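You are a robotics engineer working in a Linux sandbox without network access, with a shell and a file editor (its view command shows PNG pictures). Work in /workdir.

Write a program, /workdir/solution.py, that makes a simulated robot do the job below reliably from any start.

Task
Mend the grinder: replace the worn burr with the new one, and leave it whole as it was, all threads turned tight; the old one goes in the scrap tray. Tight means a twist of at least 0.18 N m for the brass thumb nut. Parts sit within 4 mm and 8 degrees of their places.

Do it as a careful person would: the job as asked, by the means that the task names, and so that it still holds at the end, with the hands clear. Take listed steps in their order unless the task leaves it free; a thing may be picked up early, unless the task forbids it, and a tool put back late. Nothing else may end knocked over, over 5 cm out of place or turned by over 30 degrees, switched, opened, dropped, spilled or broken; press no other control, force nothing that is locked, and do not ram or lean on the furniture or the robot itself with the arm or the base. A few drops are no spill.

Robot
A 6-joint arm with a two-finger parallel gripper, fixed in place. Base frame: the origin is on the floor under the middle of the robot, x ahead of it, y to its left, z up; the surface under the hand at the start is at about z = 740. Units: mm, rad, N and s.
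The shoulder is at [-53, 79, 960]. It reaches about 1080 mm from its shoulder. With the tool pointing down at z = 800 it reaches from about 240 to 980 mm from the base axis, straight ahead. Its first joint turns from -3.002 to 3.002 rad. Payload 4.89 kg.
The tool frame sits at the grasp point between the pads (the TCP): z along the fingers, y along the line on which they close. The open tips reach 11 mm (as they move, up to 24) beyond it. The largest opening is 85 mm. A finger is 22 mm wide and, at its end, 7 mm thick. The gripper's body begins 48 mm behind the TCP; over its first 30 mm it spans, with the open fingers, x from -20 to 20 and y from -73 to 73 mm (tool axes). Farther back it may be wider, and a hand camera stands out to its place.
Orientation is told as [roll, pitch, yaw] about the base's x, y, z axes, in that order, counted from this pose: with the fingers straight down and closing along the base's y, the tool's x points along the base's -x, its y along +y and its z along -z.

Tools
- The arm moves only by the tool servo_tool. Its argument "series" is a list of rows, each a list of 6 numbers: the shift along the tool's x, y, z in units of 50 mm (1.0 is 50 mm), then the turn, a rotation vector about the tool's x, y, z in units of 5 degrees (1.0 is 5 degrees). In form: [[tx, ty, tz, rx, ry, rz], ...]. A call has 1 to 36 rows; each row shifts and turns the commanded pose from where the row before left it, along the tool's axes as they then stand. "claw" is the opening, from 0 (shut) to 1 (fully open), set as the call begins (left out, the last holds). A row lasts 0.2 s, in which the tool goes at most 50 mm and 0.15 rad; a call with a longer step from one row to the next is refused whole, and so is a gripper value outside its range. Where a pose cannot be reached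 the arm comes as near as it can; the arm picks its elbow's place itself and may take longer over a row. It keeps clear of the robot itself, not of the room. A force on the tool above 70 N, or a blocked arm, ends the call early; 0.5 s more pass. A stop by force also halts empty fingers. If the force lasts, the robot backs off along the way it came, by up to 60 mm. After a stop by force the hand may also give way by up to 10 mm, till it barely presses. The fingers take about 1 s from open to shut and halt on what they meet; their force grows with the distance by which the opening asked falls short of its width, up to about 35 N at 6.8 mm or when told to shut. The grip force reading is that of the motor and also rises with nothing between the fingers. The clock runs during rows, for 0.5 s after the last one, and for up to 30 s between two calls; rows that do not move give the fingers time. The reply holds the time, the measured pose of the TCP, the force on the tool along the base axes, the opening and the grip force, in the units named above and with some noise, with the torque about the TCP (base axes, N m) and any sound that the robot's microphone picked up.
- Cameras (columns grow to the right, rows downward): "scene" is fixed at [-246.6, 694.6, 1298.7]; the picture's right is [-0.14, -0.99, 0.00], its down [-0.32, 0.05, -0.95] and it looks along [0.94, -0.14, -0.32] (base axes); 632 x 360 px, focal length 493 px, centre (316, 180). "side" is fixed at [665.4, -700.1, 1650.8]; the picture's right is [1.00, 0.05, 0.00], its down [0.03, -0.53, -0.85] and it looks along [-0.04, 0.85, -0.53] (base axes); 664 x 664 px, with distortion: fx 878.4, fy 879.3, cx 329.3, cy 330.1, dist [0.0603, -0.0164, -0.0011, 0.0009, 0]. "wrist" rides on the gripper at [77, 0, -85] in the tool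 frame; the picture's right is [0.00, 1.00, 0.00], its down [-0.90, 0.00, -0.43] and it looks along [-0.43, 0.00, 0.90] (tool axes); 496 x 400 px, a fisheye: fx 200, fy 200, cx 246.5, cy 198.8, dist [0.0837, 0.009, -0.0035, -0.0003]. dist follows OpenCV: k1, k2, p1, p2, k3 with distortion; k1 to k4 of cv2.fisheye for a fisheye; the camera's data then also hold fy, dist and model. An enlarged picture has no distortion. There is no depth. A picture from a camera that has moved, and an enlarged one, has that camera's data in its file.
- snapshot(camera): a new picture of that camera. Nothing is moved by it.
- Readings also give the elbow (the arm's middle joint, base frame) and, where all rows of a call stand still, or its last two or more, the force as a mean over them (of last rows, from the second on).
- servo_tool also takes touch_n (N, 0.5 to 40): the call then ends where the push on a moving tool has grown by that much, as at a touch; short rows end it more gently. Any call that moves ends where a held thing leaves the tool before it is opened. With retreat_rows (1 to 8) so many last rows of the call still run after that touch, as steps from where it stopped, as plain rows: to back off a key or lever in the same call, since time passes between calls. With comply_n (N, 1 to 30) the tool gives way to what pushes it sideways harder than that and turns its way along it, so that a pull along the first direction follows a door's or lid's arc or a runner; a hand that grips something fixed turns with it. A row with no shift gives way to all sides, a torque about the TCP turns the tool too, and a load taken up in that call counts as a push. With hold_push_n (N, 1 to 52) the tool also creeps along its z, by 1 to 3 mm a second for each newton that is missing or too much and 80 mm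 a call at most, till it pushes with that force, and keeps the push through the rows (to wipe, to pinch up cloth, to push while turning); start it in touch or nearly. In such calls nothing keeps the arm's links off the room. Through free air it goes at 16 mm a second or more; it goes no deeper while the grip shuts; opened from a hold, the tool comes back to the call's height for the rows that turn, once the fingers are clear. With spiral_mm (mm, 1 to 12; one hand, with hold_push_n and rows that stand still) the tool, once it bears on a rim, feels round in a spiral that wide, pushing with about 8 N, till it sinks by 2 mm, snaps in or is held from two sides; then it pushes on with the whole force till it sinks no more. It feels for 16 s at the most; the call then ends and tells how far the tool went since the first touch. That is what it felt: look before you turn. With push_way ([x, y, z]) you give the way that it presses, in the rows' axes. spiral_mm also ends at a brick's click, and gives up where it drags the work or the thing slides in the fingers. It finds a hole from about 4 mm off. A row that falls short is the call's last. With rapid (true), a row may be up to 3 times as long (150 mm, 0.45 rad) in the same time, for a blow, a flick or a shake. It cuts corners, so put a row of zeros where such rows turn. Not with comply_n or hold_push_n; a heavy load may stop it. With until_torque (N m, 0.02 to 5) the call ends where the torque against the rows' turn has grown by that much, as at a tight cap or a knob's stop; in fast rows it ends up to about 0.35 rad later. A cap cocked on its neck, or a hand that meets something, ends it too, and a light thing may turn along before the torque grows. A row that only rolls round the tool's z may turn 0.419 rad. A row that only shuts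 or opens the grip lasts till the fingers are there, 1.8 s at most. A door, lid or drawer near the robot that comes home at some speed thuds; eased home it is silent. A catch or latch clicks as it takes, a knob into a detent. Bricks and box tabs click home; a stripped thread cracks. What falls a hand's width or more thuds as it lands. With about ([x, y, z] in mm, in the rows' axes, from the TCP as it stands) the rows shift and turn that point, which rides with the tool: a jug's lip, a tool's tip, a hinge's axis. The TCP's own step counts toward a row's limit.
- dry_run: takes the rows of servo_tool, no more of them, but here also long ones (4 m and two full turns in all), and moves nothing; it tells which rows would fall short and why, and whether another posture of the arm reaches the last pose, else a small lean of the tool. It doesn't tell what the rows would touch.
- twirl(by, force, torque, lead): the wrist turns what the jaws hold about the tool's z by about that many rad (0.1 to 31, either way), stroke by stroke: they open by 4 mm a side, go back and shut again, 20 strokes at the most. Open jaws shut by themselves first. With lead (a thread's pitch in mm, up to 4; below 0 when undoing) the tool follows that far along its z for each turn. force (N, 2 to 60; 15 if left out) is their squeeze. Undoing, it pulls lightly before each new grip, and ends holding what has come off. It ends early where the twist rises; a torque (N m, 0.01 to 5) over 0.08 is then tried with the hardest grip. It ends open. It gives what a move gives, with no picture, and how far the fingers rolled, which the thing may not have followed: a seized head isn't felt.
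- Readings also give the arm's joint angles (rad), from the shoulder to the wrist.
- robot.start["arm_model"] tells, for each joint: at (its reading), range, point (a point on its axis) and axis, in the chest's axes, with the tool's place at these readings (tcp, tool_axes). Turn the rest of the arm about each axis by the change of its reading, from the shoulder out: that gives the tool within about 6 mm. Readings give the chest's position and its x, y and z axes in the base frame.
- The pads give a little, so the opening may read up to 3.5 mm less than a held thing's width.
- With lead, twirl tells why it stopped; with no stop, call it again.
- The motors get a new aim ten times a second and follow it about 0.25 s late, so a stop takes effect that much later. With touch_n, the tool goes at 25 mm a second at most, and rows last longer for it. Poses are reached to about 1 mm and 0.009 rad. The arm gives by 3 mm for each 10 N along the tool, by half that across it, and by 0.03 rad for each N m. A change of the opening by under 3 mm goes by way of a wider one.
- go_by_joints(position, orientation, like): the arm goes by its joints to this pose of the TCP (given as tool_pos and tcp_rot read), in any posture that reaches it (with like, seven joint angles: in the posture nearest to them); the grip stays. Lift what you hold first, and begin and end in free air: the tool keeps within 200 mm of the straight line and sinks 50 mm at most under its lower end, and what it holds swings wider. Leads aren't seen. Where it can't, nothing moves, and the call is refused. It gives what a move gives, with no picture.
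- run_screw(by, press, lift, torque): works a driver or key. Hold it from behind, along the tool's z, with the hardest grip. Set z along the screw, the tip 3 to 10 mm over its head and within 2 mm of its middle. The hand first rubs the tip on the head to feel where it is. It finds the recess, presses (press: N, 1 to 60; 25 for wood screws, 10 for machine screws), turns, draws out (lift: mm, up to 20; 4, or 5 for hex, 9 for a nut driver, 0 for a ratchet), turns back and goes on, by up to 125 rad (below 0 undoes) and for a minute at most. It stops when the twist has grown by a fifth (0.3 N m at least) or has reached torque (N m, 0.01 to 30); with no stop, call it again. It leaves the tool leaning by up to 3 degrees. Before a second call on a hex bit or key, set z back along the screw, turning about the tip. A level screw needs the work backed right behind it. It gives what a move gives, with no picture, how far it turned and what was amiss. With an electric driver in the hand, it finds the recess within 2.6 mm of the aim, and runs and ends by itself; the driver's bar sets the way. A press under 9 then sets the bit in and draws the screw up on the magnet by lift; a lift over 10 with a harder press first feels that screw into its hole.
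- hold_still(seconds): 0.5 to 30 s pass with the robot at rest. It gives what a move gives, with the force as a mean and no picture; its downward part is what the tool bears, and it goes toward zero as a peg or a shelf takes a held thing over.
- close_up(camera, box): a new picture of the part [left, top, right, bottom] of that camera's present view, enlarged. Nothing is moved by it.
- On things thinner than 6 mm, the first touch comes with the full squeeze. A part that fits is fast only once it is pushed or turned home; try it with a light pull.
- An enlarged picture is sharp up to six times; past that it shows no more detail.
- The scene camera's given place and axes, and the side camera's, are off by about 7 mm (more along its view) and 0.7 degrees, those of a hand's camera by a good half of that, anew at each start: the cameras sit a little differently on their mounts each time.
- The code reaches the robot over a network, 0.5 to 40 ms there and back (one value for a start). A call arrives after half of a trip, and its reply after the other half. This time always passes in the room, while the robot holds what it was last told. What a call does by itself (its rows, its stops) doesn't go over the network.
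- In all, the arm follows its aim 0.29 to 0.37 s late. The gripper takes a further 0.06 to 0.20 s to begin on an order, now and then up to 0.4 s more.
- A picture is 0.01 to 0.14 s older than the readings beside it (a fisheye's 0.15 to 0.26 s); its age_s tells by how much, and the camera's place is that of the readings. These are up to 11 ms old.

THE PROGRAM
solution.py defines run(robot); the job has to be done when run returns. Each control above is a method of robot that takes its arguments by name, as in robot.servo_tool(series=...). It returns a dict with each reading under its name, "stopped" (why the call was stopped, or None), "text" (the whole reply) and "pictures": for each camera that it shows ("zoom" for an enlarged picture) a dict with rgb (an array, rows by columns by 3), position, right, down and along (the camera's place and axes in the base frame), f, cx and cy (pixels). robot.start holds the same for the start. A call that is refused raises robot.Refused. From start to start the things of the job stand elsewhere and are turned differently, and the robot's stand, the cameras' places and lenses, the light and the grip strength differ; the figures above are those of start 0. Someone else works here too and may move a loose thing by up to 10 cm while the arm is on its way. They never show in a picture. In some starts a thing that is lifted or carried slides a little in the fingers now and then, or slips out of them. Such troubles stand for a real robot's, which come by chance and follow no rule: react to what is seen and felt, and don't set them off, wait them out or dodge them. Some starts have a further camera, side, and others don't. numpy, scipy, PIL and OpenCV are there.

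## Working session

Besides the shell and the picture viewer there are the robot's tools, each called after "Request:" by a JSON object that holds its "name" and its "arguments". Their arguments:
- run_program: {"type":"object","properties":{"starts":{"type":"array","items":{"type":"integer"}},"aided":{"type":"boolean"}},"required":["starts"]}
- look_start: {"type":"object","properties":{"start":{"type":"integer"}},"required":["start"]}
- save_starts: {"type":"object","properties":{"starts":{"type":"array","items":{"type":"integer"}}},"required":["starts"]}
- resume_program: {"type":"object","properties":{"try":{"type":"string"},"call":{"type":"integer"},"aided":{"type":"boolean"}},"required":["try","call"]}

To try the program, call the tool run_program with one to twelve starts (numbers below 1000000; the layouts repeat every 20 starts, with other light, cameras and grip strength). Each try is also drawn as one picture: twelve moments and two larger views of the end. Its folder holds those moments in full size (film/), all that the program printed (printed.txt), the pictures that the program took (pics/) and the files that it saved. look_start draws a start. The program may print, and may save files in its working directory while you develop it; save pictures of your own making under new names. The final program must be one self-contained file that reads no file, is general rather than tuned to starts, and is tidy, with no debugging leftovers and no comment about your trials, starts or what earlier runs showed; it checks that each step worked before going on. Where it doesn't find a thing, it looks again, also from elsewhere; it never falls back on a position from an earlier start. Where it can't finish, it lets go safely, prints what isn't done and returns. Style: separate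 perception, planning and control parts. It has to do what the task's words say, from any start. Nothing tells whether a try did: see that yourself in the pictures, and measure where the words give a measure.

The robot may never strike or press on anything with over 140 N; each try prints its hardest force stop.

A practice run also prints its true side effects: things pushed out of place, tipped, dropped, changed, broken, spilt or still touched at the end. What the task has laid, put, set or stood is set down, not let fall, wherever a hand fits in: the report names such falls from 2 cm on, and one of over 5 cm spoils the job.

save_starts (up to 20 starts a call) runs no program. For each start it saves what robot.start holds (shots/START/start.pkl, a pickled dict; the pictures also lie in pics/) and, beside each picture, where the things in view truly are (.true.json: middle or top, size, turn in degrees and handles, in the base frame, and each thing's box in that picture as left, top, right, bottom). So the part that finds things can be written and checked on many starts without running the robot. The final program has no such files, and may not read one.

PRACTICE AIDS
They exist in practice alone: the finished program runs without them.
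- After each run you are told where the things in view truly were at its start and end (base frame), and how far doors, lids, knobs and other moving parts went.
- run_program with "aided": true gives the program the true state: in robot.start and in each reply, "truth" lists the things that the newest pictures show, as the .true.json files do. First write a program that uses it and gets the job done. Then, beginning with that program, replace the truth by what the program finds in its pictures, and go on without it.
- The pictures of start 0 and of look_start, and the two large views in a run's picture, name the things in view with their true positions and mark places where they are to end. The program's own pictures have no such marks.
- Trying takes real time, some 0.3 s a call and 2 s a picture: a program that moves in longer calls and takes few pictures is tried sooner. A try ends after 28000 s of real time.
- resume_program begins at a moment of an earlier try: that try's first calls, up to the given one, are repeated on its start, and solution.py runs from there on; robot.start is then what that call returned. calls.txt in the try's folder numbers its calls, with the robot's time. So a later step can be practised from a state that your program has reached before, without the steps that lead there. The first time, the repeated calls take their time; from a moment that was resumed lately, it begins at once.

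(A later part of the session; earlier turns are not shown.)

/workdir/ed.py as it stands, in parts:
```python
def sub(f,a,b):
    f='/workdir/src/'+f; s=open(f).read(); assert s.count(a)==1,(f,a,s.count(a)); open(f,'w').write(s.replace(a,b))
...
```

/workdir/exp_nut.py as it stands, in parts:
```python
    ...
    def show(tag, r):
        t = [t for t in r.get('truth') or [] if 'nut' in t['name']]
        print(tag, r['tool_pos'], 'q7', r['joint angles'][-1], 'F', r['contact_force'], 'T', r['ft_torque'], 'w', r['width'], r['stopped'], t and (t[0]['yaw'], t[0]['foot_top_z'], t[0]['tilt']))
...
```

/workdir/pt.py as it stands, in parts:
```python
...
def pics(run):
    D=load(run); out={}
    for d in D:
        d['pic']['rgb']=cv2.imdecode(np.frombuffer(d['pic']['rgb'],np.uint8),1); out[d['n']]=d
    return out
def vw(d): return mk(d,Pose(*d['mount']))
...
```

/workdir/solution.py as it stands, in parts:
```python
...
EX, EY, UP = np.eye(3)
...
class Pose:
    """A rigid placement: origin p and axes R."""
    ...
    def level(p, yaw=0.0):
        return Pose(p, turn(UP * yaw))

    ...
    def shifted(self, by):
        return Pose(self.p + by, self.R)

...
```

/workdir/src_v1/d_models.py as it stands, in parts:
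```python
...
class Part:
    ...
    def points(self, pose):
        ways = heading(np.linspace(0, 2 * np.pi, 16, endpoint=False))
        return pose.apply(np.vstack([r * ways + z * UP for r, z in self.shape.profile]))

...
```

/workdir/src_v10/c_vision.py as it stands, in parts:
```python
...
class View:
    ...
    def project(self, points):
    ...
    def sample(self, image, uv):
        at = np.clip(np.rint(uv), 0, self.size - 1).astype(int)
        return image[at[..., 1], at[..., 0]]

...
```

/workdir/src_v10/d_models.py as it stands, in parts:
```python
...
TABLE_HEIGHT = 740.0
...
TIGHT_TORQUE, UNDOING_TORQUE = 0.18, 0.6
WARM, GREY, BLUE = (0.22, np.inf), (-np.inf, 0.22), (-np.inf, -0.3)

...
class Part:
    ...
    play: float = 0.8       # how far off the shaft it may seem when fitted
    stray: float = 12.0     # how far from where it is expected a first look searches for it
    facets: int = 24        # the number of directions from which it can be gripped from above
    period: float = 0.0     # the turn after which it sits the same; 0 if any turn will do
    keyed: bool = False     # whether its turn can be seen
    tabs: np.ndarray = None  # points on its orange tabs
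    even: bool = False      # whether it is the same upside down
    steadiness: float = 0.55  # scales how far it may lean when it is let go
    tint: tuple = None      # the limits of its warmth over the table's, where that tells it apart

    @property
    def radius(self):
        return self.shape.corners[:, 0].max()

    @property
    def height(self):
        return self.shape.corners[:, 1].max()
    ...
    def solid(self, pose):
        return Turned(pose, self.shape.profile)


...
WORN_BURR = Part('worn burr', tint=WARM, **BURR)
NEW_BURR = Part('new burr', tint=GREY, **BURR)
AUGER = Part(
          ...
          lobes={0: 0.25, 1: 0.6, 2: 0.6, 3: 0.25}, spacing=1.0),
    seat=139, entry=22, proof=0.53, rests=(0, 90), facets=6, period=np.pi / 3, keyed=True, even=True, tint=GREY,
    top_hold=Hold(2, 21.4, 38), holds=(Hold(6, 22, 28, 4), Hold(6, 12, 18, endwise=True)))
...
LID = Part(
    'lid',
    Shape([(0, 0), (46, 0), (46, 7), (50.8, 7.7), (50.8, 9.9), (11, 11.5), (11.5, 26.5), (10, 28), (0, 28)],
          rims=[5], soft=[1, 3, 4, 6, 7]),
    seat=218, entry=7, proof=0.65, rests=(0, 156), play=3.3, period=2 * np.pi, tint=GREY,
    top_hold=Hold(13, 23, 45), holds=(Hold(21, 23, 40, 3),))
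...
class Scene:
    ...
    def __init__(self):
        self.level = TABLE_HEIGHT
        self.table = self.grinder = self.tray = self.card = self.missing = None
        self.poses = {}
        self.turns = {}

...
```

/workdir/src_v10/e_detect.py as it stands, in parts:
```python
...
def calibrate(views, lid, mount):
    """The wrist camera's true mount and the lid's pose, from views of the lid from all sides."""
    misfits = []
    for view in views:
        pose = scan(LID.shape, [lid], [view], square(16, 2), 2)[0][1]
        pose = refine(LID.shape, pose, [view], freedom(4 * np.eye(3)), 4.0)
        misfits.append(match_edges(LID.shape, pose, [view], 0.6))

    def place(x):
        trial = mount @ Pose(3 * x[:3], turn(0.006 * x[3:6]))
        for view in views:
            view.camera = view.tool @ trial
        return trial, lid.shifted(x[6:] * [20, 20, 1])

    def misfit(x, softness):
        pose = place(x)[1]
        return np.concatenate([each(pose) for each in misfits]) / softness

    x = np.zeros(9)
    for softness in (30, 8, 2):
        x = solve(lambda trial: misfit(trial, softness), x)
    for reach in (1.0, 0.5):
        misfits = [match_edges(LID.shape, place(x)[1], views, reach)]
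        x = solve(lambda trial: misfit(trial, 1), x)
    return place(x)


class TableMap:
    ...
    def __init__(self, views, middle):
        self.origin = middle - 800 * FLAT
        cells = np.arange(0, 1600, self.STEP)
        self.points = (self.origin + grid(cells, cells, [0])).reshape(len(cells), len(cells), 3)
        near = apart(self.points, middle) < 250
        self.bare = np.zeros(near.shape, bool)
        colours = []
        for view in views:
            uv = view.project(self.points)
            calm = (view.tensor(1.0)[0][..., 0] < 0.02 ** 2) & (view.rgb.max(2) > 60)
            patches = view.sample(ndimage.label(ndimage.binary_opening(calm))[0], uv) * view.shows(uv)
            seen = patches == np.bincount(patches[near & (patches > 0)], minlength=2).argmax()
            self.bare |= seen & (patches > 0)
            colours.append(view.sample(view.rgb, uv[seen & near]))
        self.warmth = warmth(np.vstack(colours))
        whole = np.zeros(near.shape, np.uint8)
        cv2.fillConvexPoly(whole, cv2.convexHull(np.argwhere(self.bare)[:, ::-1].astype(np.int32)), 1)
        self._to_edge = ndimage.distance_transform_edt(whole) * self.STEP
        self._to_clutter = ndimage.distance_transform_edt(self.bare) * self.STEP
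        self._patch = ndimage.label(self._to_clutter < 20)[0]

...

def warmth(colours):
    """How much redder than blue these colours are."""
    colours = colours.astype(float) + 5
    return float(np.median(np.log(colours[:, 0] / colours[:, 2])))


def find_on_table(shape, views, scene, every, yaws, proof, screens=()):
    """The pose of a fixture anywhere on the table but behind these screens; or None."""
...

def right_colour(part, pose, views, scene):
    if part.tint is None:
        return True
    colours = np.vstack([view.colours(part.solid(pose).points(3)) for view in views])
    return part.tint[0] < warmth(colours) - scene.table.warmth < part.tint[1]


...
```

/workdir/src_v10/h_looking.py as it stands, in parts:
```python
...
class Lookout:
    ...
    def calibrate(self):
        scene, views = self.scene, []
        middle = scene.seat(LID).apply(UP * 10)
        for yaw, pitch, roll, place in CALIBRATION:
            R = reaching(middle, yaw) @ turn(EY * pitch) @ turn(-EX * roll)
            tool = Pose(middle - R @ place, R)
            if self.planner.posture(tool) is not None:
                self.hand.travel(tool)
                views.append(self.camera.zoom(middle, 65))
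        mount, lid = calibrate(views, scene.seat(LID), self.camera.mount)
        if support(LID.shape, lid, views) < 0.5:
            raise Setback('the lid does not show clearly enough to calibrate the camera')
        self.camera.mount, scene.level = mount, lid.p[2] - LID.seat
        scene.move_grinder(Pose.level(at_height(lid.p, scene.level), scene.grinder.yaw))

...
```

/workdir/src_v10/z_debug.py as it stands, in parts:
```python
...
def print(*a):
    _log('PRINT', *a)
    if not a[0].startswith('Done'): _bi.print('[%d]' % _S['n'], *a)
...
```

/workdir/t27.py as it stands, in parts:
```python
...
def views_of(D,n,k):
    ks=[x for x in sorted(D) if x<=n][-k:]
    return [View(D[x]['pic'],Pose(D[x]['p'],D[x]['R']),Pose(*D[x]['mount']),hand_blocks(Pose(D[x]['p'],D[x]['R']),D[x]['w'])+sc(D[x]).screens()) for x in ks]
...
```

View /tmp/m.png

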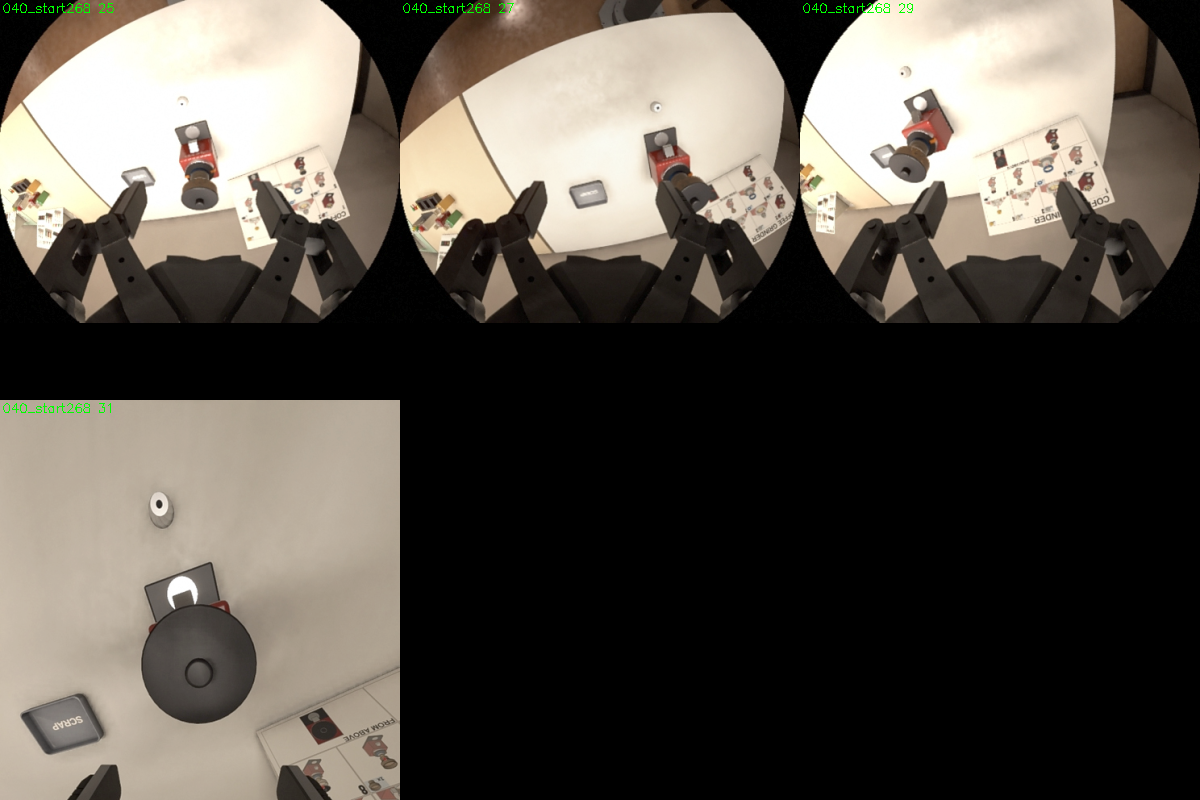

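```bash
cd /workdir && grep -n "warmth" src/*.py pt.py t44.py t46.py | cut -c1-170; python3 - <<'EOF'
from ed import *
sub('d_models.py',"WARM, GREY, BLUE = (0.22, np.inf), (-np.inf, 0.22), (-np.inf, -0.3)","WARM, GREY, BLUE = (0.33, np.inf), (-np.inf, 0.33), (-np.inf, -0.33)")
sub('d_models.py',"the limits of its warmth over the table's,","the limits of its warmth over the lid's,")
sub('d_models.py',"""        self.level = TABLE_HEIGHT
        self.table =""","""        self.level = TABLE_HEIGHT
        self.cast = 0.0  # the warmth that the light and the camera give to the grey lid
        self.table =""")
sub('e_detect.py',"""        colours = []
        for view in views:
            uv = view.project(self.points)""","""        for view in views:
            uv = view.project(self.points)""")
sub('e_detect.py',"""            colours.append(view.sample(view.rgb, uv[seen & near]))
        self.warmth = warmth(np.vstack(colours))
""","")
sub('e_detect.py','''def warmth(colours):
    """How much redder than blue these colours are."""
    colours = colours.astype(float) + 5
    return float(np.median(np.log(colours[:, 0] / colours[:, 2])))


''','')
sub('e_detect.py','''def right_colour(part, pose, views, scene):
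    if part.tint is None:
        return True
    colours = np.vstack([view.colours(part.solid(pose).points(3)) for view in views])
    return part.tint[0] < warmth(colours) - scene.table.warmth < part.tint[1]
''','''def warmth(part, pose, views):
    """How much redder than blue the views are where the part would show."""
    colours = np.vstack([view.colours(part.solid(pose).points(3)) for view in views]) + 5.0
    return float(np.median(np.log(colours[:, 0] / colours[:, 2])))


def right_colour(part, pose, views, scene):
    return part.tint is None or part.tint[0] < warmth(part, pose, views) - scene.cast < part.tint[1]
''')
sub('h_looking.py',"""        self.camera.mount, scene.level = mount, lid.p[2] - LID.seat
""","""        self.camera.mount, scene.level, scene.cast = mount, lid.p[2] - LID.seat, warmth(LID, lid, views)
""")
EOF
cat src/z_debug.py; cat src/z_drop.py
```

```text
src/d_models.py:48:    tint: tuple = None      # the limits of its warmth over the table's, where that tells it apart
src/e_detect.py:106:        self.warmth = warmth(np.vstack(colours))
src/e_detect.py:132:def warmth(colours):
src/e_detect.py:195:    return part.tint[0] < warmth(colours) - scene.table.warmth < part.tint[1]
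src/z_debug.py:35:    return dict(level=s.level, grinder=f(s.grinder), tray=f(s.tray), card=f(s.card), poses={k.name: f(v) for k, v in s.poses.items()}, warmth=s.table an
pt.py:26:    S.table=type('T',(),dict(warmth=s['warmth'],to_edge=staticmethod(lambda p:np.full(p.shape[:-1],100))))


# ---------------------------------------------------------------- test harness (not in the final program)
import pickle as _pk, time as _tm, traceback as _tb, builtins as _bi
np.set_printoptions(precision=2, suppress=True, linewidth=250)
_LOG = open('log.txt', 'w'); _DATA = []; _S = dict(n=0, t=0, truth={}, job=None, cpu=_tm.process_time())
_NAMES = {'lid': 'grinder lid', 'hopper': 'grinder hopper', 'thumb nut': 'brass thumb nut', 'auger': 'bean auger', 'gasket': 'hopper gasket'}
def _log(*a): _bi.print('[%d %.0f]' % (_S['n'], _S['t']), *a, file=_LOG, flush=True)
def print(*a):
    _log('PRINT', *a)
    if not a[0].startswith('Done'): _bi.print('[%d]' % _S['n'], *a)
_SKIP = ('time_s', 'tool_pos', 'tcp_rot', 'contact_force', 'ft_torque', 'width', 'grasp_force', 'joint angles', 'elbow', 'chest position', 'chest axes', "joints allow a turn about the tool's z of", 'mean force')
class _Proxy:
    def __init__(s, r): s._r = r; s.start = r.start; s.Refused = r.Refused
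    def __getattr__(s, name):
        def call(**kw):
            cpu = _tm.process_time() - _S['cpu']
            r = getattr(s._r, name)(**kw); _S['n'] += 1; _S['t'] = r.get('time_s', _S['t']); _S['cpu'] = _tm.process_time()
            for t in r.get('truth') or []: _S['truth'][t['name']] = dict(t, n=_S['n'])
            k = {a: (len(b) if a == 'series' else round(b, 2) if isinstance(b, float) else b) for a, b in kw.items()}
            if 'tool_pos' in r:
                arm = _S['job'].arm
                extra = [l[:170] for l in r['text'].split('\n') if l.split(':')[0] not in _SKIP]
                _log('  .', name, k, 'p', r['tool_pos'], 'e', np.array(r['tool_pos']) - arm.aim.p, 'r', r['tcp_rot'], 'F', r.get('mean force', r['contact_force']), 'T', r['ft_torque'], 'w', r['width'], r['grasp_force'], 'q7', r['joint angles'][-1], extra or '', 'cpu %.1f' % cpu if cpu > 2 else '')
            else:
                _log('  .', name, k, 'cpu %.1f' % cpu if cpu > 2 else '')
                j = _S['job']; pic = dict(list(r['pictures'].values())[0])
                pic['rgb'] = cv2.imencode('.jpg', np.asarray(pic['rgb']), [cv2.IMWRITE_JPEG_QUALITY, 98, cv2.IMWRITE_JPEG_SAMPLING_FACTOR, cv2.IMWRITE_JPEG_SAMPLING_FACTOR_444])[1].tobytes()
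                m = j.hand.camera.mount
                _DATA.append(dict(n=_S['n'], tag=name, pic=pic, p=j.arm.pose.p, R=j.arm.pose.R, w=j.arm.width, mount=(m.p, m.R), truth=r.get('truth'), scene=_scene(j.scene)))
            return r
        return call
def _scene(s):
    f = lambda p: p and (p.p, p.R)
    return dict(level=s.level, grinder=f(s.grinder), tray=f(s.tray), card=f(s.card), poses={k.name: f(v) for k, v in s.poses.items()}, warmth=s.table and s.table.warmth)
def _ps(p): return p and '%s yaw %.1f tilt %.1f' % (p.p, np.degrees(p.yaw), np.degrees(p.tilt))
def _err(part, pose):
    t = _S['truth'].get(_NAMES.get(part.name, part.name))
    if not t or pose is None or 'centre' not in t: return ''
    return 'ERR %s true yaw %s tilt %s (@%d)' % (part.middle(pose) - t['centre'], t.get('yaw'), t.get('tilt'), t['n'])
def _wrap(owner, name, show):
    f = owner[name] if isinstance(owner, dict) else getattr(owner, name)
    def g(*a, **k):
        r = f(*a, **k); _log(name.upper(), show(r, *a, **k)); return r
    owner.__setitem__(name, g) if isinstance(owner, dict) else setattr(owner, name, g)
_G = globals()
_wrap(_G, 'find_part', lambda r, part, g, v, s: '%s v%d q %.2f %s %s' % (part.name, len(v), r[0], _ps(r[1]), _err(part, r[1])))
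_wrap(_G, 'find_anyhow', lambda r, part, v, s, m, reach: '%s v%d at %s reach %.0f q %.2f G%s %s %s' % (part.name, len(v), s.grinder.local(m).round(), reach[0], r[0], r[1] and s.grinder.local(part.middle(r[1])).round(), _ps(r[1]), _err(part, r[1])))
_wrap(_G, 'find_in_hand', lambda r, part, pose, v: '%s q %.2f slid %s tipped %.1f spin %.1f %s' % (part.name, r[0], (r[1].p - pose.p) @ v.tool.R, np.degrees(angle(r[1].axis, pose.axis)), np.degrees(wrap(r[1].yaw - pose.yaw)), _err(part, r[1])))
_wrap(_G, 'find_fixture', lambda r, shape, *a: '%s q %.2f %s' % ([k for k in ('TRAY', 'CARD', 'GRINDER_BODY', 'GRINDER_TOP') if _G[k] is shape][0], r[0], _ps(r[1])))
_wrap(_G, 'calibrate', lambda r, v, *a: 'mount %s lid %s q %.2f %s' % (r[0].p, r[1].p, support(LID.shape, r[1], v), _err(LID, r[1])))
_wrap(_G, 'strange_spots', lambda r, *a: [s[:2].round() for s in r])
_wrap(Hand, 'bring', lambda r, h, *a: '%s height %.1f' % (h.held.name, r))
_wrap(Planner, 'pickup', lambda r, pl, part, g, c: '%s %s %s' % (part.name, 'top' if isinstance(g, list) else 'any', r and (_ps(r[0]), r[1].width, 'choice', c.index(r[2]))))
_wrap(Scene, 'move_grinder', lambda r, s, p: _ps(p))
_init = Job.__init__
def _job_init(self, robot): _init(self, robot); _S['job'] = self
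Job.__init__ = _job_init
_ach = Job.achieve
def _achieve(self, a):
    try: return _ach(self, a)
    except (Stuck, Setback): raise
    except Exception:
        _log(_tb.format_exc()); _bi.print('CRASH', _tb.format_exc()[-300:]); raise
Job.achieve = _achieve
_main = run
def run(robot):
    try: _main(_Proxy(robot))
    except Exception:
        _log(_tb.format_exc()); _bi.print('CRASH', _tb.format_exc()[-300:])
    finally: _pk.dump(_DATA, open('data.pkl', 'wb'))


# ---------------------------------------------------------------- drop harness (not in the final program)
_D = dict(p=0.5, left=None, most=7, n=0, rng=None, only=None, far=0.6)
_take, _follow = Hand.take, Arm.follow
def _take2(self, part, tool, hold):
    _D['left'] = None
    pose = self.scene.poses[part]
    _take(self, part, tool, hold)
    if _D['rng'] is None: _D['rng'] = np.random.default_rng(int(abs(self.camera.mount.p[0]) * 1e5) + _D.get('seed', 0))
    r = _D['rng']
    if pose.tilt < 0.3 and _D['n'] < _D['most'] and r.random() < _D['p'] and (not _D['only'] or part.name in _D['only']):
        _D['left'] = r.uniform(*_D.get('span', (60, 260))) if r.random() < _D['far'] else r.uniform(22, 50)
def _follow2(self, poses, rest=2, **o):
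    hand = _S['job'].hand; poses = list(poses)
    if hand.held and _D['left'] is not None and poses:
        last = self.aim
        for k, pose in enumerate(poses):
            _D['left'] -= np.linalg.norm(pose.p - last.p); last = pose
            if _D['left'] < 0:
                _follow(self, poses[:k + 1], 0, **o)
                if self.stopped: _D['left'] = 30; return
                _D['left'] = None; _D['n'] += 1
                hp = hand.held_pose()
                _log('DROP', hand.held.name, 'foot %.0f over table, in grinder frame' % (hp.p[2] - hand.scene.level), hand.scene.grinder.local(hp.p))
                self._read(self.robot.servo_tool(series=[STILL] * 3, claw=min(85, self.width + 16) / 85))
                raise Dropped('dropped by the harness')
    _follow(self, poses, rest, **o)
Hand.take, Arm.follow = _take2, _follow2
```

```bash
cd /workdir && sed -i 's/warmth=s.table and s.table.warmth)/cast=s.cast)/' src/z_debug.py && sed -i "s/S.table=type('T',(),dict(warmth=s\['warmth'\],/S.cast=s.get('cast',s.get('warmth')); S.table=type('T',(),dict(/" pt.py && cat > t50.py <<'EOF'
from t27 import *
H=[]
for run in sorted(os.listdir('runs')):
    if not re.match('0(3[3-9]|4)',run) or not os.path.exists('runs/%s/data.pkl'%run): continue
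    D=pics(run); cal=[D[n] for n in sorted(D) if n<=30 and D[n]['pic']['rgb'].shape[0]==D[n]['pic']['rgb'].shape[1]][:10]
    t=[t for t in cal[0]['truth'] if 'lid' in t['name']][0]
    ref=warmth(LID,Pose.level(np.array(t['centre'])-UP*14),[vw(d) for d in cal])
    for l in open('runs/%s/log.txt'%run):
        m=re.match(r'\[(\d+) \d+\] FIND_(PART|ANYHOW) (hopper) v(\d) .*?q (\S+) (?:G\[.*?\] )?\[(.*?)\] yaw (\S+) tilt (\S+) ERR \[(.*?)\]',l)
        if not m or float(m[8])>5: continue
        n=int(m[1]); V=views_of(D,n,int(m[4])); pose=Pose.level(np.array(m[6].split(),float))
        H.append([warmth(LID,p,V)-ref for p in (Pose(pose.p+UP*92,np.diag([1.,-1,-1])),pose.shifted(UP*78))])
print(len(H),np.percentile(H,[0,5,50,100],axis=0))
EOF
timeout 500 python3 t50.py; ./build.sh src/z_debug.py && python3 -c "import ast;ast.parse(open('solution.py').read())"
```

```text
221 [[0.04 0.04]
 [0.36 0.37]
 [0.39 0.4 ]
 [0.42 0.43]]
2097 solution.py
```

```bash
cd /workdir && python3 - <<'EOF'
from ed import *
sub('d_models.py',"WARM, GREY, BLUE = (0.33, np.inf), (-np.inf, 0.33), (-np.inf, -0.33)","WARM, PALE, GREY, BLUE = (0.33, np.inf), (-np.inf, 0.33), (-np.inf, 0.2), (-np.inf, -0.33)")
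sub('d_models.py',"Part('new burr', tint=GREY","Part('new burr', tint=PALE")
sub('d_models.py',"even=True, tint=GREY,","even=True, tint=PALE,")
EOF
./build.sh src/z_debug.py; grep -n "tint=" solution.py | cut -c1-140
```

```text
2097 solution.py
600:WORN_BURR = Part('worn burr', tint=WARM, **BURR)
601:NEW_BURR = Part('new burr', tint=PALE, **BURR)
606:    seat=139, entry=22, proof=0.53, rests=(0, 90), facets=6, period=np.pi / 3, keyed=True, even=True, tint=PALE,
612:    seat=151, entry=10, proof=0.53, rests=(0, 90, 180), play=0.0, tint=WARM,
625:    seat=129, entry=23, proof=0.32, rests=(0, 90), play=2.6, stray=4, period=2 * np.pi, even=True, tint=BLUE,
638:    seat=218, entry=7, proof=0.65, rests=(0, 156), play=3.3, period=2 * np.pi, tint=GREY,
```

Request:
{"name": "run_program", "arguments": {"starts": [268,281,283,285,286,289,290,292,294,295,297,299], "aided": true}}

```text
start 268: the program ran to its end; ended at 1148 s after 410 calls; force stops 0; side effects: none; picture: runs/041_start268/film.png
truly, at the start (base frame, mm): new burr middle [516.0, 215.0, 752.0], turned 1.0 degrees; ring carrier middle [654.0, 350.0, 874.0], turned -45.0 degrees; hopper gasket middle [654.0, 350.0, 874.0], turned -45.0 degrees; grinder hopper middle [654.0, 350.0, 922.0], turned -45.0 degrees; grinder lid middle [654.0, 350.0, 972.0], turned -45.0 degrees; scrap tray top [909.0, 180.0, 744.0], turned -45.0 degrees
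truly, at the end (base frame, mm): new burr middle [654.0, 350.0, 867.0], turned 2.0 degrees; ring carrier middle [655.0, 350.0, 874.0], turned -45.0 degrees; hopper gasket middle [655.0, 350.0, 874.0], turned -45.0 degrees; grinder hopper middle [655.0, 349.0, 922.0], turned -47.0 degrees; grinder lid middle [655.0, 349.0, 972.0], turned -45.0 degrees; worn burr middle [908.0, 180.0, 756.0], turned -66.0 degrees; scrap tray top [909.0, 180.0, 744.0], turned -45.0 degrees

start 281: the program ran to its end; ended at 1085 s after 380 calls; force stops 0; side effects: none; picture: runs/041_start281/film.png
truly, at the start (base frame, mm): new burr middle [403.0, 489.0, 752.0], turned -35.0 degrees; ring carrier middle [583.0, 421.0, 874.0], turned -45.0 degrees; hopper gasket middle [583.0, 421.0, 874.0], turned -45.0 degrees; grinder hopper middle [583.0, 421.0, 922.0], turned -45.0 degrees; grinder lid middle [583.0, 421.0, 972.0], turned -45.0 degrees; scrap tray top [838.0, 251.0, 744.0], turned -45.0 degrees; coffee grinder middle [563.0, 400.0, 821.0], turned -45.0 degrees
truly, at the end (base frame, mm): new burr middle [584.0, 421.0, 867.0], turned -50.0 degrees; ring carrier middle [583.0, 420.0, 874.0], turned -46.0 degrees; hopper gasket middle [583.0, 420.0, 874.0], turned -45.0 degrees; grinder hopper middle [583.0, 420.0, 922.0], turned -46.0 degrees; grinder lid middle [583.0, 421.0, 972.0], turned -47.0 degrees; worn burr middle [837.0, 250.0, 756.0], turned -75.0 degrees; scrap tray top [838.0, 251.0, 744.0], turned -45.0 degrees

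start 283: the program ran to its end; ended at 1119 s after 397 calls; force stops 0; side effects: none; picture: runs/041_start283/film.png
truly, at the start (base frame, mm): new burr middle [594.0, 451.0, 752.0], turned 86.0 degrees; ring carrier middle [654.0, 350.0, 874.0], turned -45.0 degrees; hopper gasket middle [654.0, 350.0, 874.0], turned -45.0 degrees; grinder hopper middle [654.0, 350.0, 922.0], turned -45.0 degrees; grinder lid middle [654.0, 350.0, 972.0], turned -45.0 degrees; scrap tray top [909.0, 180.0, 744.0], turned -45.0 degrees
truly, at the end (base frame, mm): new burr middle [655.0, 350.0, 867.0], turned 147.0 degrees; ring carrier middle [654.0, 350.0, 874.0], turned -45.0 degrees; hopper gasket middle [654.0, 350.0, 874.0], turned -45.0 degrees; grinder hopper middle [655.0, 350.0, 922.0], turned -41.0 degrees; grinder lid middle [655.0, 349.0, 972.0], turned -47.0 degrees; worn burr middle [907.0, 179.0, 756.0], turned -56.0 degrees; scrap tray top [909.0, 180.0, 744.0], turned -45.0 degrees

start 285: the program ran to its end; ended at 1068 s after 375 calls; force stops 0; side effects: none; picture: runs/041_start285/film.png
truly, at the start (base frame, mm): new burr middle [-13.0, 498.0, 752.0], turned 72.0 degrees; ring carrier middle [165.0, 660.0, 874.0], turned 0.0 degrees; hopper gasket middle [165.0, 660.0, 874.0], turned 0.0 degrees; grinder hopper middle [165.0, 660.0, 922.0], turned 0.0 degrees; grinder lid middle [165.0, 660.0, 972.0], turned 0.0 degrees; scrap tray top [465.0, 720.0, 744.0], turned 0.0 degrees
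truly, at the end (base frame, mm): new burr middle [165.0, 660.0, 867.0], turned 57.0 degrees; ring carrier middle [165.0, 660.0, 874.0], turned 0.0 degrees; hopper gasket middle [165.0, 660.0, 874.0], turned 0.0 degrees; grinder hopper middle [166.0, 661.0, 922.0], turned 3.0 degrees; grinder lid middle [165.0, 660.0, 972.0], turned 0.0 degrees; worn burr middle [466.0, 719.0, 756.0], turned -10.0 degrees; scrap tray top [465.0, 720.0, 744.0], turned 0.0 degrees; coffee grinder middle [165.0, 630.0, 821.0], turned 0.0 degrees
[312] Trying again: the part slipped out of the fingers.

start 286: the program ran to its end; ended at 976 s after 338 calls; force stops 0; side effects: none; picture: runs/041_start286/film.png
truly, at the start (base frame, mm): new burr middle [522.0, 527.0, 752.0], turned -90.0 degrees; ring carrier middle [619.0, 456.0, 874.0], turned -45.0 degrees; hopper gasket middle [619.0, 456.0, 874.0], turned -45.0 degrees; grinder hopper middle [619.0, 456.0, 922.0], turned -45.0 degrees; grinder lid middle [619.0, 456.0, 972.0], turned -45.0 degrees; scrap tray top [873.0, 287.0, 744.0], turned -45.0 degrees
truly, at the end (base frame, mm): new burr middle [619.0, 457.0, 867.0], turned -43.0 degrees; ring carrier middle [618.0, 457.0, 874.0], turned -45.0 degrees; hopper gasket middle [618.0, 457.0, 874.0], turned -45.0 degrees; grinder hopper middle [619.0, 456.0, 922.0], turned -46.0 degrees; grinder lid middle [618.0, 457.0, 972.0], turned -45.0 degrees; worn burr middle [871.0, 284.0, 756.0], turned -61.0 degrees; scrap tray top [873.0, 287.0, 744.0], turned -45.0 degrees

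start 289: the program ran to its end; ended at 1274 s after 462 calls; force stops 0; side effects: none; picture: runs/041_start289/film.png
truly, at the start (base frame, mm): new burr middle [331.0, 313.0, 752.0], turned 107.0 degrees; ring carrier middle [548.0, 456.0, 874.0], turned -45.0 degrees; hopper gasket middle [548.0, 456.0, 874.0], turned -45.0 degrees; grinder hopper middle [548.0, 456.0, 922.0], turned -45.0 degrees; grinder lid middle [548.0, 456.0, 972.0], turned -45.0 degrees; scrap tray top [803.0, 286.0, 744.0], turned -45.0 degrees; coffee grinder middle [527.0, 435.0, 821.0], turned -45.0 degrees
truly, at the end (base frame, mm): new burr middle [548.0, 456.0, 867.0], turned 102.0 degrees; ring carrier middle [548.0, 457.0, 874.0], turned -46.0 degrees; hopper gasket middle [548.0, 457.0, 874.0], turned -46.0 degrees; grinder hopper middle [547.0, 456.0, 922.0], turned -58.0 degrees; grinder lid middle [548.0, 456.0, 972.0], turned -49.0 degrees; worn burr middle [803.0, 286.0, 756.0], turned -72.0 degrees; scrap tray top [803.0, 286.0, 744.0], turned -45.0 degrees; coffee grinder middle [527.0, 435.0, 821.0], turned -45.0 degrees
[215] Trying again: the part slipped out of the fingers.
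[278] Trying again: the part slipped out of the fingers.
[399] Trying again: the part slipped out of the fingers.

start 290: the program ran to its end; ended at 1123 s after 395 calls; force stops 0; side effects: none; picture: runs/041_start290/film.png
truly, at the start (base frame, mm): new burr middle [292.0, 376.0, 752.0], turned 147.0 degrees; ring carrier middle [548.0, 456.0, 874.0], turned -45.0 degrees; hopper gasket middle [548.0, 456.0, 874.0], turned -45.0 degrees; grinder hopper middle [548.0, 456.0, 922.0], turned -45.0 degrees; grinder lid middle [548.0, 456.0, 972.0], turned -45.0 degrees; scrap tray top [803.0, 286.0, 744.0], turned -45.0 degrees
truly, at the end (base frame, mm): new burr middle [548.0, 456.0, 867.0], turned 132.0 degrees; ring carrier middle [548.0, 456.0, 874.0], turned -46.0 degrees; hopper gasket middle [548.0, 456.0, 874.0], turned -46.0 degrees; grinder hopper middle [549.0, 456.0, 922.0], turned -45.0 degrees; grinder lid middle [548.0, 456.0, 972.0], turned -45.0 degrees; worn burr middle [801.0, 286.0, 756.0], turned -70.0 degrees; scrap tray top [803.0, 286.0, 744.0], turned -45.0 degrees; coffee grinder middle [527.0, 435.0, 821.0], turned -45.0 degrees
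[261] Trying again: the part slipped out of the fingers.

start 292: the program ran to its end; ended at 1312 s after 476 calls; force stops 0; side effects: none; picture: runs/041_start292/film.png
truly, at the start (base frame, mm): new burr middle [619.0, 589.0, 752.0], turned 97.0 degrees; ring carrier middle [548.0, 456.0, 874.0], turned -45.0 degrees; hopper gasket middle [548.0, 456.0, 874.0], turned -45.0 degrees; grinder hopper middle [548.0, 456.0, 922.0], turned -45.0 degrees; grinder lid middle [548.0, 456.0, 972.0], turned -45.0 degrees; scrap tray top [803.0, 287.0, 744.0], turned -45.0 degrees
truly, at the end (base frame, mm): new burr middle [548.0, 457.0, 867.0], turned 103.0 degrees; ring carrier middle [548.0, 456.0, 874.0], turned -45.0 degrees; hopper gasket middle [548.0, 457.0, 874.0], turned -46.0 degrees; grinder hopper middle [548.0, 456.0, 922.0], turned -39.0 degrees; grinder lid middle [548.0, 456.0, 972.0], turned -48.0 degrees; worn burr middle [801.0, 284.0, 756.0], turned -59.0 degrees; scrap tray top [803.0, 287.0, 744.0], turned -45.0 degrees; coffee grinder middle [527.0, 435.0, 821.0], turned -45.0 degrees
[228] Trying again: the part slipped out of the fingers.
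[398] Trying again: the part slipped out of the fingers.

start 294: the program ran to its end; ended at 1067 s after 384 calls; force stops 0; side effects: none; picture: runs/041_start294/film.png
truly, at the start (base frame, mm): new burr middle [556.0, -47.0, 752.0], turned -91.0 degrees; ring carrier middle [660.0, -165.0, 874.0], turned -90.0 degrees; hopper gasket middle [660.0, -165.0, 874.0], turned -90.0 degrees; grinder hopper middle [660.0, -165.0, 922.0], turned -90.0 degrees; grinder lid middle [660.0, -165.0, 972.0], turned -90.0 degrees; scrap tray top [720.0, -465.0, 744.0], turned -90.0 degrees
truly, at the end (base frame, mm): new burr middle [661.0, -165.0, 867.0], turned -101.0 degrees; ring carrier middle [660.0, -165.0, 874.0], turned -90.0 degrees; hopper gasket middle [660.0, -165.0, 874.0], turned -90.0 degrees; grinder hopper middle [660.0, -165.0, 922.0], turned -89.0 degrees; grinder lid middle [660.0, -164.0, 972.0], turned -90.0 degrees; worn burr middle [720.0, -465.0, 756.0], turned -110.0 degrees; scrap tray top [720.0, -465.0, 744.0], turned -90.0 degrees; coffee grinder middle [631.0, -165.0, 821.0], turned -90.0 degrees

start 295: the program ran to its end; ended at 1098 s after 385 calls; force stops 0; side effects: none; picture: runs/041_start295/film.png
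truly, at the start (base frame, mm): new burr middle [449.0, 296.0, 752.0], turned -35.0 degrees; ring carrier middle [619.0, 385.0, 874.0], turned -45.0 degrees; hopper gasket middle [619.0, 385.0, 874.0], turned -45.0 degrees; grinder hopper middle [619.0, 385.0, 922.0], turned -45.0 degrees; grinder lid middle [619.0, 385.0, 972.0], turned -45.0 degrees; scrap tray top [873.0, 216.0, 744.0], turned -45.0 degrees
truly, at the end (base frame, mm): new burr middle [619.0, 386.0, 867.0], turned -19.0 degrees; ring carrier middle [619.0, 385.0, 874.0], turned -45.0 degrees; hopper gasket middle [619.0, 385.0, 874.0], turned -45.0 degrees; grinder hopper middle [619.0, 385.0, 922.0], turned -45.0 degrees; grinder lid middle [618.0, 385.0, 972.0], turned -45.0 degrees; worn burr middle [873.0, 215.0, 756.0], turned -71.0 degrees; scrap tray top [873.0, 216.0, 744.0], turned -45.0 degrees

start 297: the program ran to its end; ended at 1089 s after 384 calls; force stops 0; side effects: none; picture: runs/041_start297/film.png
truly, at the start (base frame, mm): new burr middle [292.0, 436.0, 752.0], turned -58.0 degrees; ring carrier middle [583.0, 492.0, 874.0], turned -45.0 degrees; hopper gasket middle [583.0, 492.0, 874.0], turned -45.0 degrees; grinder hopper middle [583.0, 492.0, 922.0], turned -45.0 degrees; grinder lid middle [583.0, 492.0, 972.0], turned -45.0 degrees; scrap tray top [838.0, 322.0, 744.0], turned -45.0 degrees
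truly, at the end (base frame, mm): new burr middle [584.0, 492.0, 867.0], turned -77.0 degrees; ring carrier middle [583.0, 492.0, 874.0], turned -45.0 degrees; hopper gasket middle [583.0, 492.0, 874.0], turned -45.0 degrees; grinder hopper middle [584.0, 491.0, 922.0], turned -80.0 degrees; grinder lid middle [584.0, 491.0, 972.0], turned -45.0 degrees; worn burr middle [839.0, 324.0, 756.0], turned -73.0 degrees; scrap tray top [838.0, 322.0, 744.0], turned -45.0 degrees

start 299: the program ran to its end; ended at 1108 s after 395 calls; force stops 0; side effects: none; picture: runs/041_start299/film.png
truly, at the start (base frame, mm): new burr middle [516.0, 502.0, 752.0], turned -21.0 degrees; ring carrier middle [619.0, 456.0, 874.0], turned -45.0 degrees; hopper gasket middle [619.0, 456.0, 874.0], turned -45.0 degrees; grinder hopper middle [619.0, 456.0, 922.0], turned -45.0 degrees; grinder lid middle [619.0, 456.0, 972.0], turned -45.0 degrees; scrap tray top [873.0, 287.0, 744.0], turned -45.0 degrees
truly, at the end (base frame, mm): new burr middle [619.0, 456.0, 867.0], turned 39.0 degrees; ring carrier middle [619.0, 456.0, 874.0], turned -45.0 degrees; hopper gasket middle [619.0, 456.0, 874.0], turned -45.0 degrees; grinder hopper middle [619.0, 456.0, 922.0], turned -45.0 degrees; grinder lid middle [620.0, 456.0, 972.0], turned -45.0 degrees; worn burr middle [874.0, 287.0, 756.0], turned -75.0 degrees; scrap tray top [873.0, 287.0, 744.0], turned -45.0 degrees
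```

```bash
cd /workdir && ls runs | tail -12 | tr '\n' ' '; for s in 297 289 292; do echo == $s; grep -E "hopper|PRINT Try" runs/041_start$s/log.txt | grep -v "  \. " | cut -c1-210; done
```

```text
041_start268 041_start281 041_start283 041_start285 041_start286 041_start289 041_start290 041_start292 041_start294 041_start295 041_start297 041_start299 == 297
[62 132] FIND_PART hopper v2 q 0.77 [583.33 491.6  879.51] yaw -45.0 tilt 0.0 ERR [ 0.33 -0.4   0.01] true yaw -45.0 tilt 0 (@62)
[62 132] PICKUP hopper top ('[607.42 449.86 970.71] yaw -150.0 tilt 180.0', 4, 'choice', 0)
[69 153] FIND_IN_HAND hopper q 0.63 slid [-0.78 -0.22 -0.33] tipped 0.0 spin 0.0 ERR [-0.27  0.38  0.02] true yaw -75.0 tilt 0 (@69)
[70 155] BRING hopper height 830.4
[77 165] FIND_PART hopper v2 q 0.69 [643.65 291.02 739.51] yaw -75.0 tilt 0.0 ERR [0.65 0.02 0.01] true yaw -75.0 tilt 0 (@77)
[77 165] PRINT Done: take off the hopper.
[331 962] FIND_PART hopper v2 q 0.07 [637.87 278.66 739.51] yaw -75.0 tilt 0.0 ERR [ 4.87 23.66  0.01] true yaw -113.0 tilt 0 (@331)
[339 982] FIND_ANYHOW hopper v4 at [184. -99.  41.] reach 34 q 0.34 G[ 203. -131.   44.] [633.38 255.07 741.32] yaw 0.0 tilt 1.8 ERR [1.33 0.98 1.8 ] true yaw -113.0 tilt 0 (@339)
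[349 1009] FIND_ANYHOW hopper v4 at [ 207. -133.   41.] reach 34 q 0.71 G[ 202. -133.   43.] [632.83 254.92 739.63] yaw -0.0 tilt 0.1 ERR [-0.11 -0.07  0.13] true yaw -113.0 tilt 0 (@349)
[349 1009] PICKUP hopper top ('[632.89 206.73 830.71] yaw 180.0 tilt 180.0', 4, 'choice', 0)
[356 1034] FIND_IN_HAND hopper q 0.61 slid [-0.03 -0.    0.77] tipped 0.0 spin 0.0 ERR [-0.25  0.08 -0.27] true yaw -80.0 tilt 0 (@356)
[357 1036] BRING hopper height 971.5
[364 1048] FIND_PART hopper v2 q 0.71 [583.89 491.47 879.51] yaw -45.2 tilt 0.0 ERR [-0.11  0.47  0.01] true yaw -80.0 tilt 0 (@364)
[364 1048] PRINT Done: fit the hopper.
== 289
[63 132] FIND_PART hopper v2 q 0.80 [547.89 456.31 879.97] yaw -44.2 tilt 0.0 ERR [-0.11  0.31  0.47] true yaw -45.0 tilt 0 (@63)
[63 132] PICKUP hopper top ('[572.57 414.91 971.17] yaw -149.2 tilt 180.0', 4, 'choice', 0)
[70 153] FIND_IN_HAND hopper q 0.62 slid [-0.75 -0.02  0.11] tipped 0.0 spin 0.0 ERR [ 0.25  0.48 -0.41] true yaw -76.0 tilt 0 (@70)
[71 155] BRING hopper height 831.3
[78 165] FIND_PART hopper v2 q 0.70 [607.48 255.01 739.97] yaw -75.0 tilt 0.0 ERR [0.48 0.01 0.47] true yaw -76.0 tilt 0 (@78)
[78 165] PRINT Done: take off the hopper.
[215 595] PRINT Trying again: the part slipped out of the fingers.
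[278 735] PRINT Trying again: the part slipped out of the fingers.
[393 1118] FIND_PART hopper v2 q 0.70 [607.4  255.3  739.97] yaw -75.0 tilt 0.0 ERR [0.4  0.3  0.47] true yaw -76.0 tilt 0 (@393)
[393 1118] PICKUP hopper top ('[607.4  207.1  831.17] yaw -180.0 tilt 180.0', 4, 'choice', 0)
[399 1134] PRINT Trying again: the part slipped out of the fingers.
[409 1154] FIND_ANYHOW hopper v4 at [  0.   0. 182.] reach 62 q 0.24 G[ -6.   1. 183.] [549.3  456.09 881.48] yaw 0.3 tilt 9.0 ERR [-45.98 254.17 141.46] true yaw -50.0 tilt 68 (@409)
[419 1182] FIND_ANYHOW hopper v4 at [ 193. -152.   41.] reach 34 q 0.62 G[ 204. -148.   42.] [590.1  246.77 765.77] yaw -0.6 tilt 67.9 ERR [ 0.07  0.41 -0.23] true yaw -50.0 tilt 68 (@419)
[427 1197] FIND_PART hopper v2 q 0.50 [590.14 246.71 765.77] yaw -30.5 tilt 67.9 ERR [ 0.02  0.34 -0.23] true yaw -50.0 tilt 68 (@427)
[427 1197] PICKUP hopper top ('[545.89 156.11 787.56] yaw 129.1 tilt 112.1', 4, 'choice', 0)
[434 1218] FIND_IN_HAND hopper q 0.64 slid [-0.62 -0.07  0.3 ] tipped 0.0 spin 0.0 ERR [-0.33 -0.41  0.04] true yaw -58.0 tilt 0 (@434)
[435 1220] BRING hopper height 971.5
[442 1235] FIND_PART hopper v2 q 0.62 [547.15 456.19 879.97] yaw -43.9 tilt 0.0 ERR [0.15 0.19 0.47] true yaw -58.0 tilt 0 (@442)
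[442 1235] PRINT Done: fit the hopper.
== 292
[63 132] FIND_PART hopper v2 q 0.78 [547.76 456.33 879.69] yaw -44.4 tilt 0.0 ERR [-0.24  0.33  0.19] true yaw -45.0 tilt 0 (@63)
[63 132] PICKUP hopper top ('[572.3  414.85 970.89] yaw -149.4 tilt 180.0', 4, 'choice', 0)
[70 152] FIND_IN_HAND hopper q 0.66 slid [-0.28  0.04  7.48] tipped 0.0 spin 0.0 ERR [ 0.18  1.24 -0.38] true yaw -77.0 tilt 0 (@70)
[71 154] BRING hopper height 838.4
[78 164] FIND_PART hopper v2 q 0.67 [602.05 255.45 739.69] yaw -75.0 tilt 0.0 ERR [0.05 0.45 0.19] true yaw -70.0 tilt 0 (@78)
[78 164] PRINT Done: take off the hopper.
[228 611] PRINT Trying again: the part slipped out of the fingers.
[398 1159] PRINT Trying again: the part slipped out of the fingers.
[441 1243] FIND_PART hopper v2 q 0.70 [602.19 255.52 739.69] yaw -75.0 tilt 0.0 ERR [0.19 0.52 0.19] true yaw -70.0 tilt 0 (@441)
[441 1243] PICKUP hopper top ('[614.67 208.97 830.89] yaw -165.0 tilt 180.0', 4, 'choice', 0)
[448 1260] FIND_IN_HAND hopper q 0.62 slid [-0.1  -0.08  0.6 ] tipped 0.0 spin 0.0 ERR [-0.3   0.71  0.1 ] true yaw -40.0 tilt 0 (@448)
[449 1262] BRING hopper height 971.5
[456 1274] FIND_PART hopper v2 q 0.76 [548.43 455.82 879.69] yaw -44.2 tilt 0.0 ERR [ 0.43 -0.18  0.19] true yaw -39.0 tilt 0 (@456)
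[456 1274] PRINT Done: fit the hopper.
```

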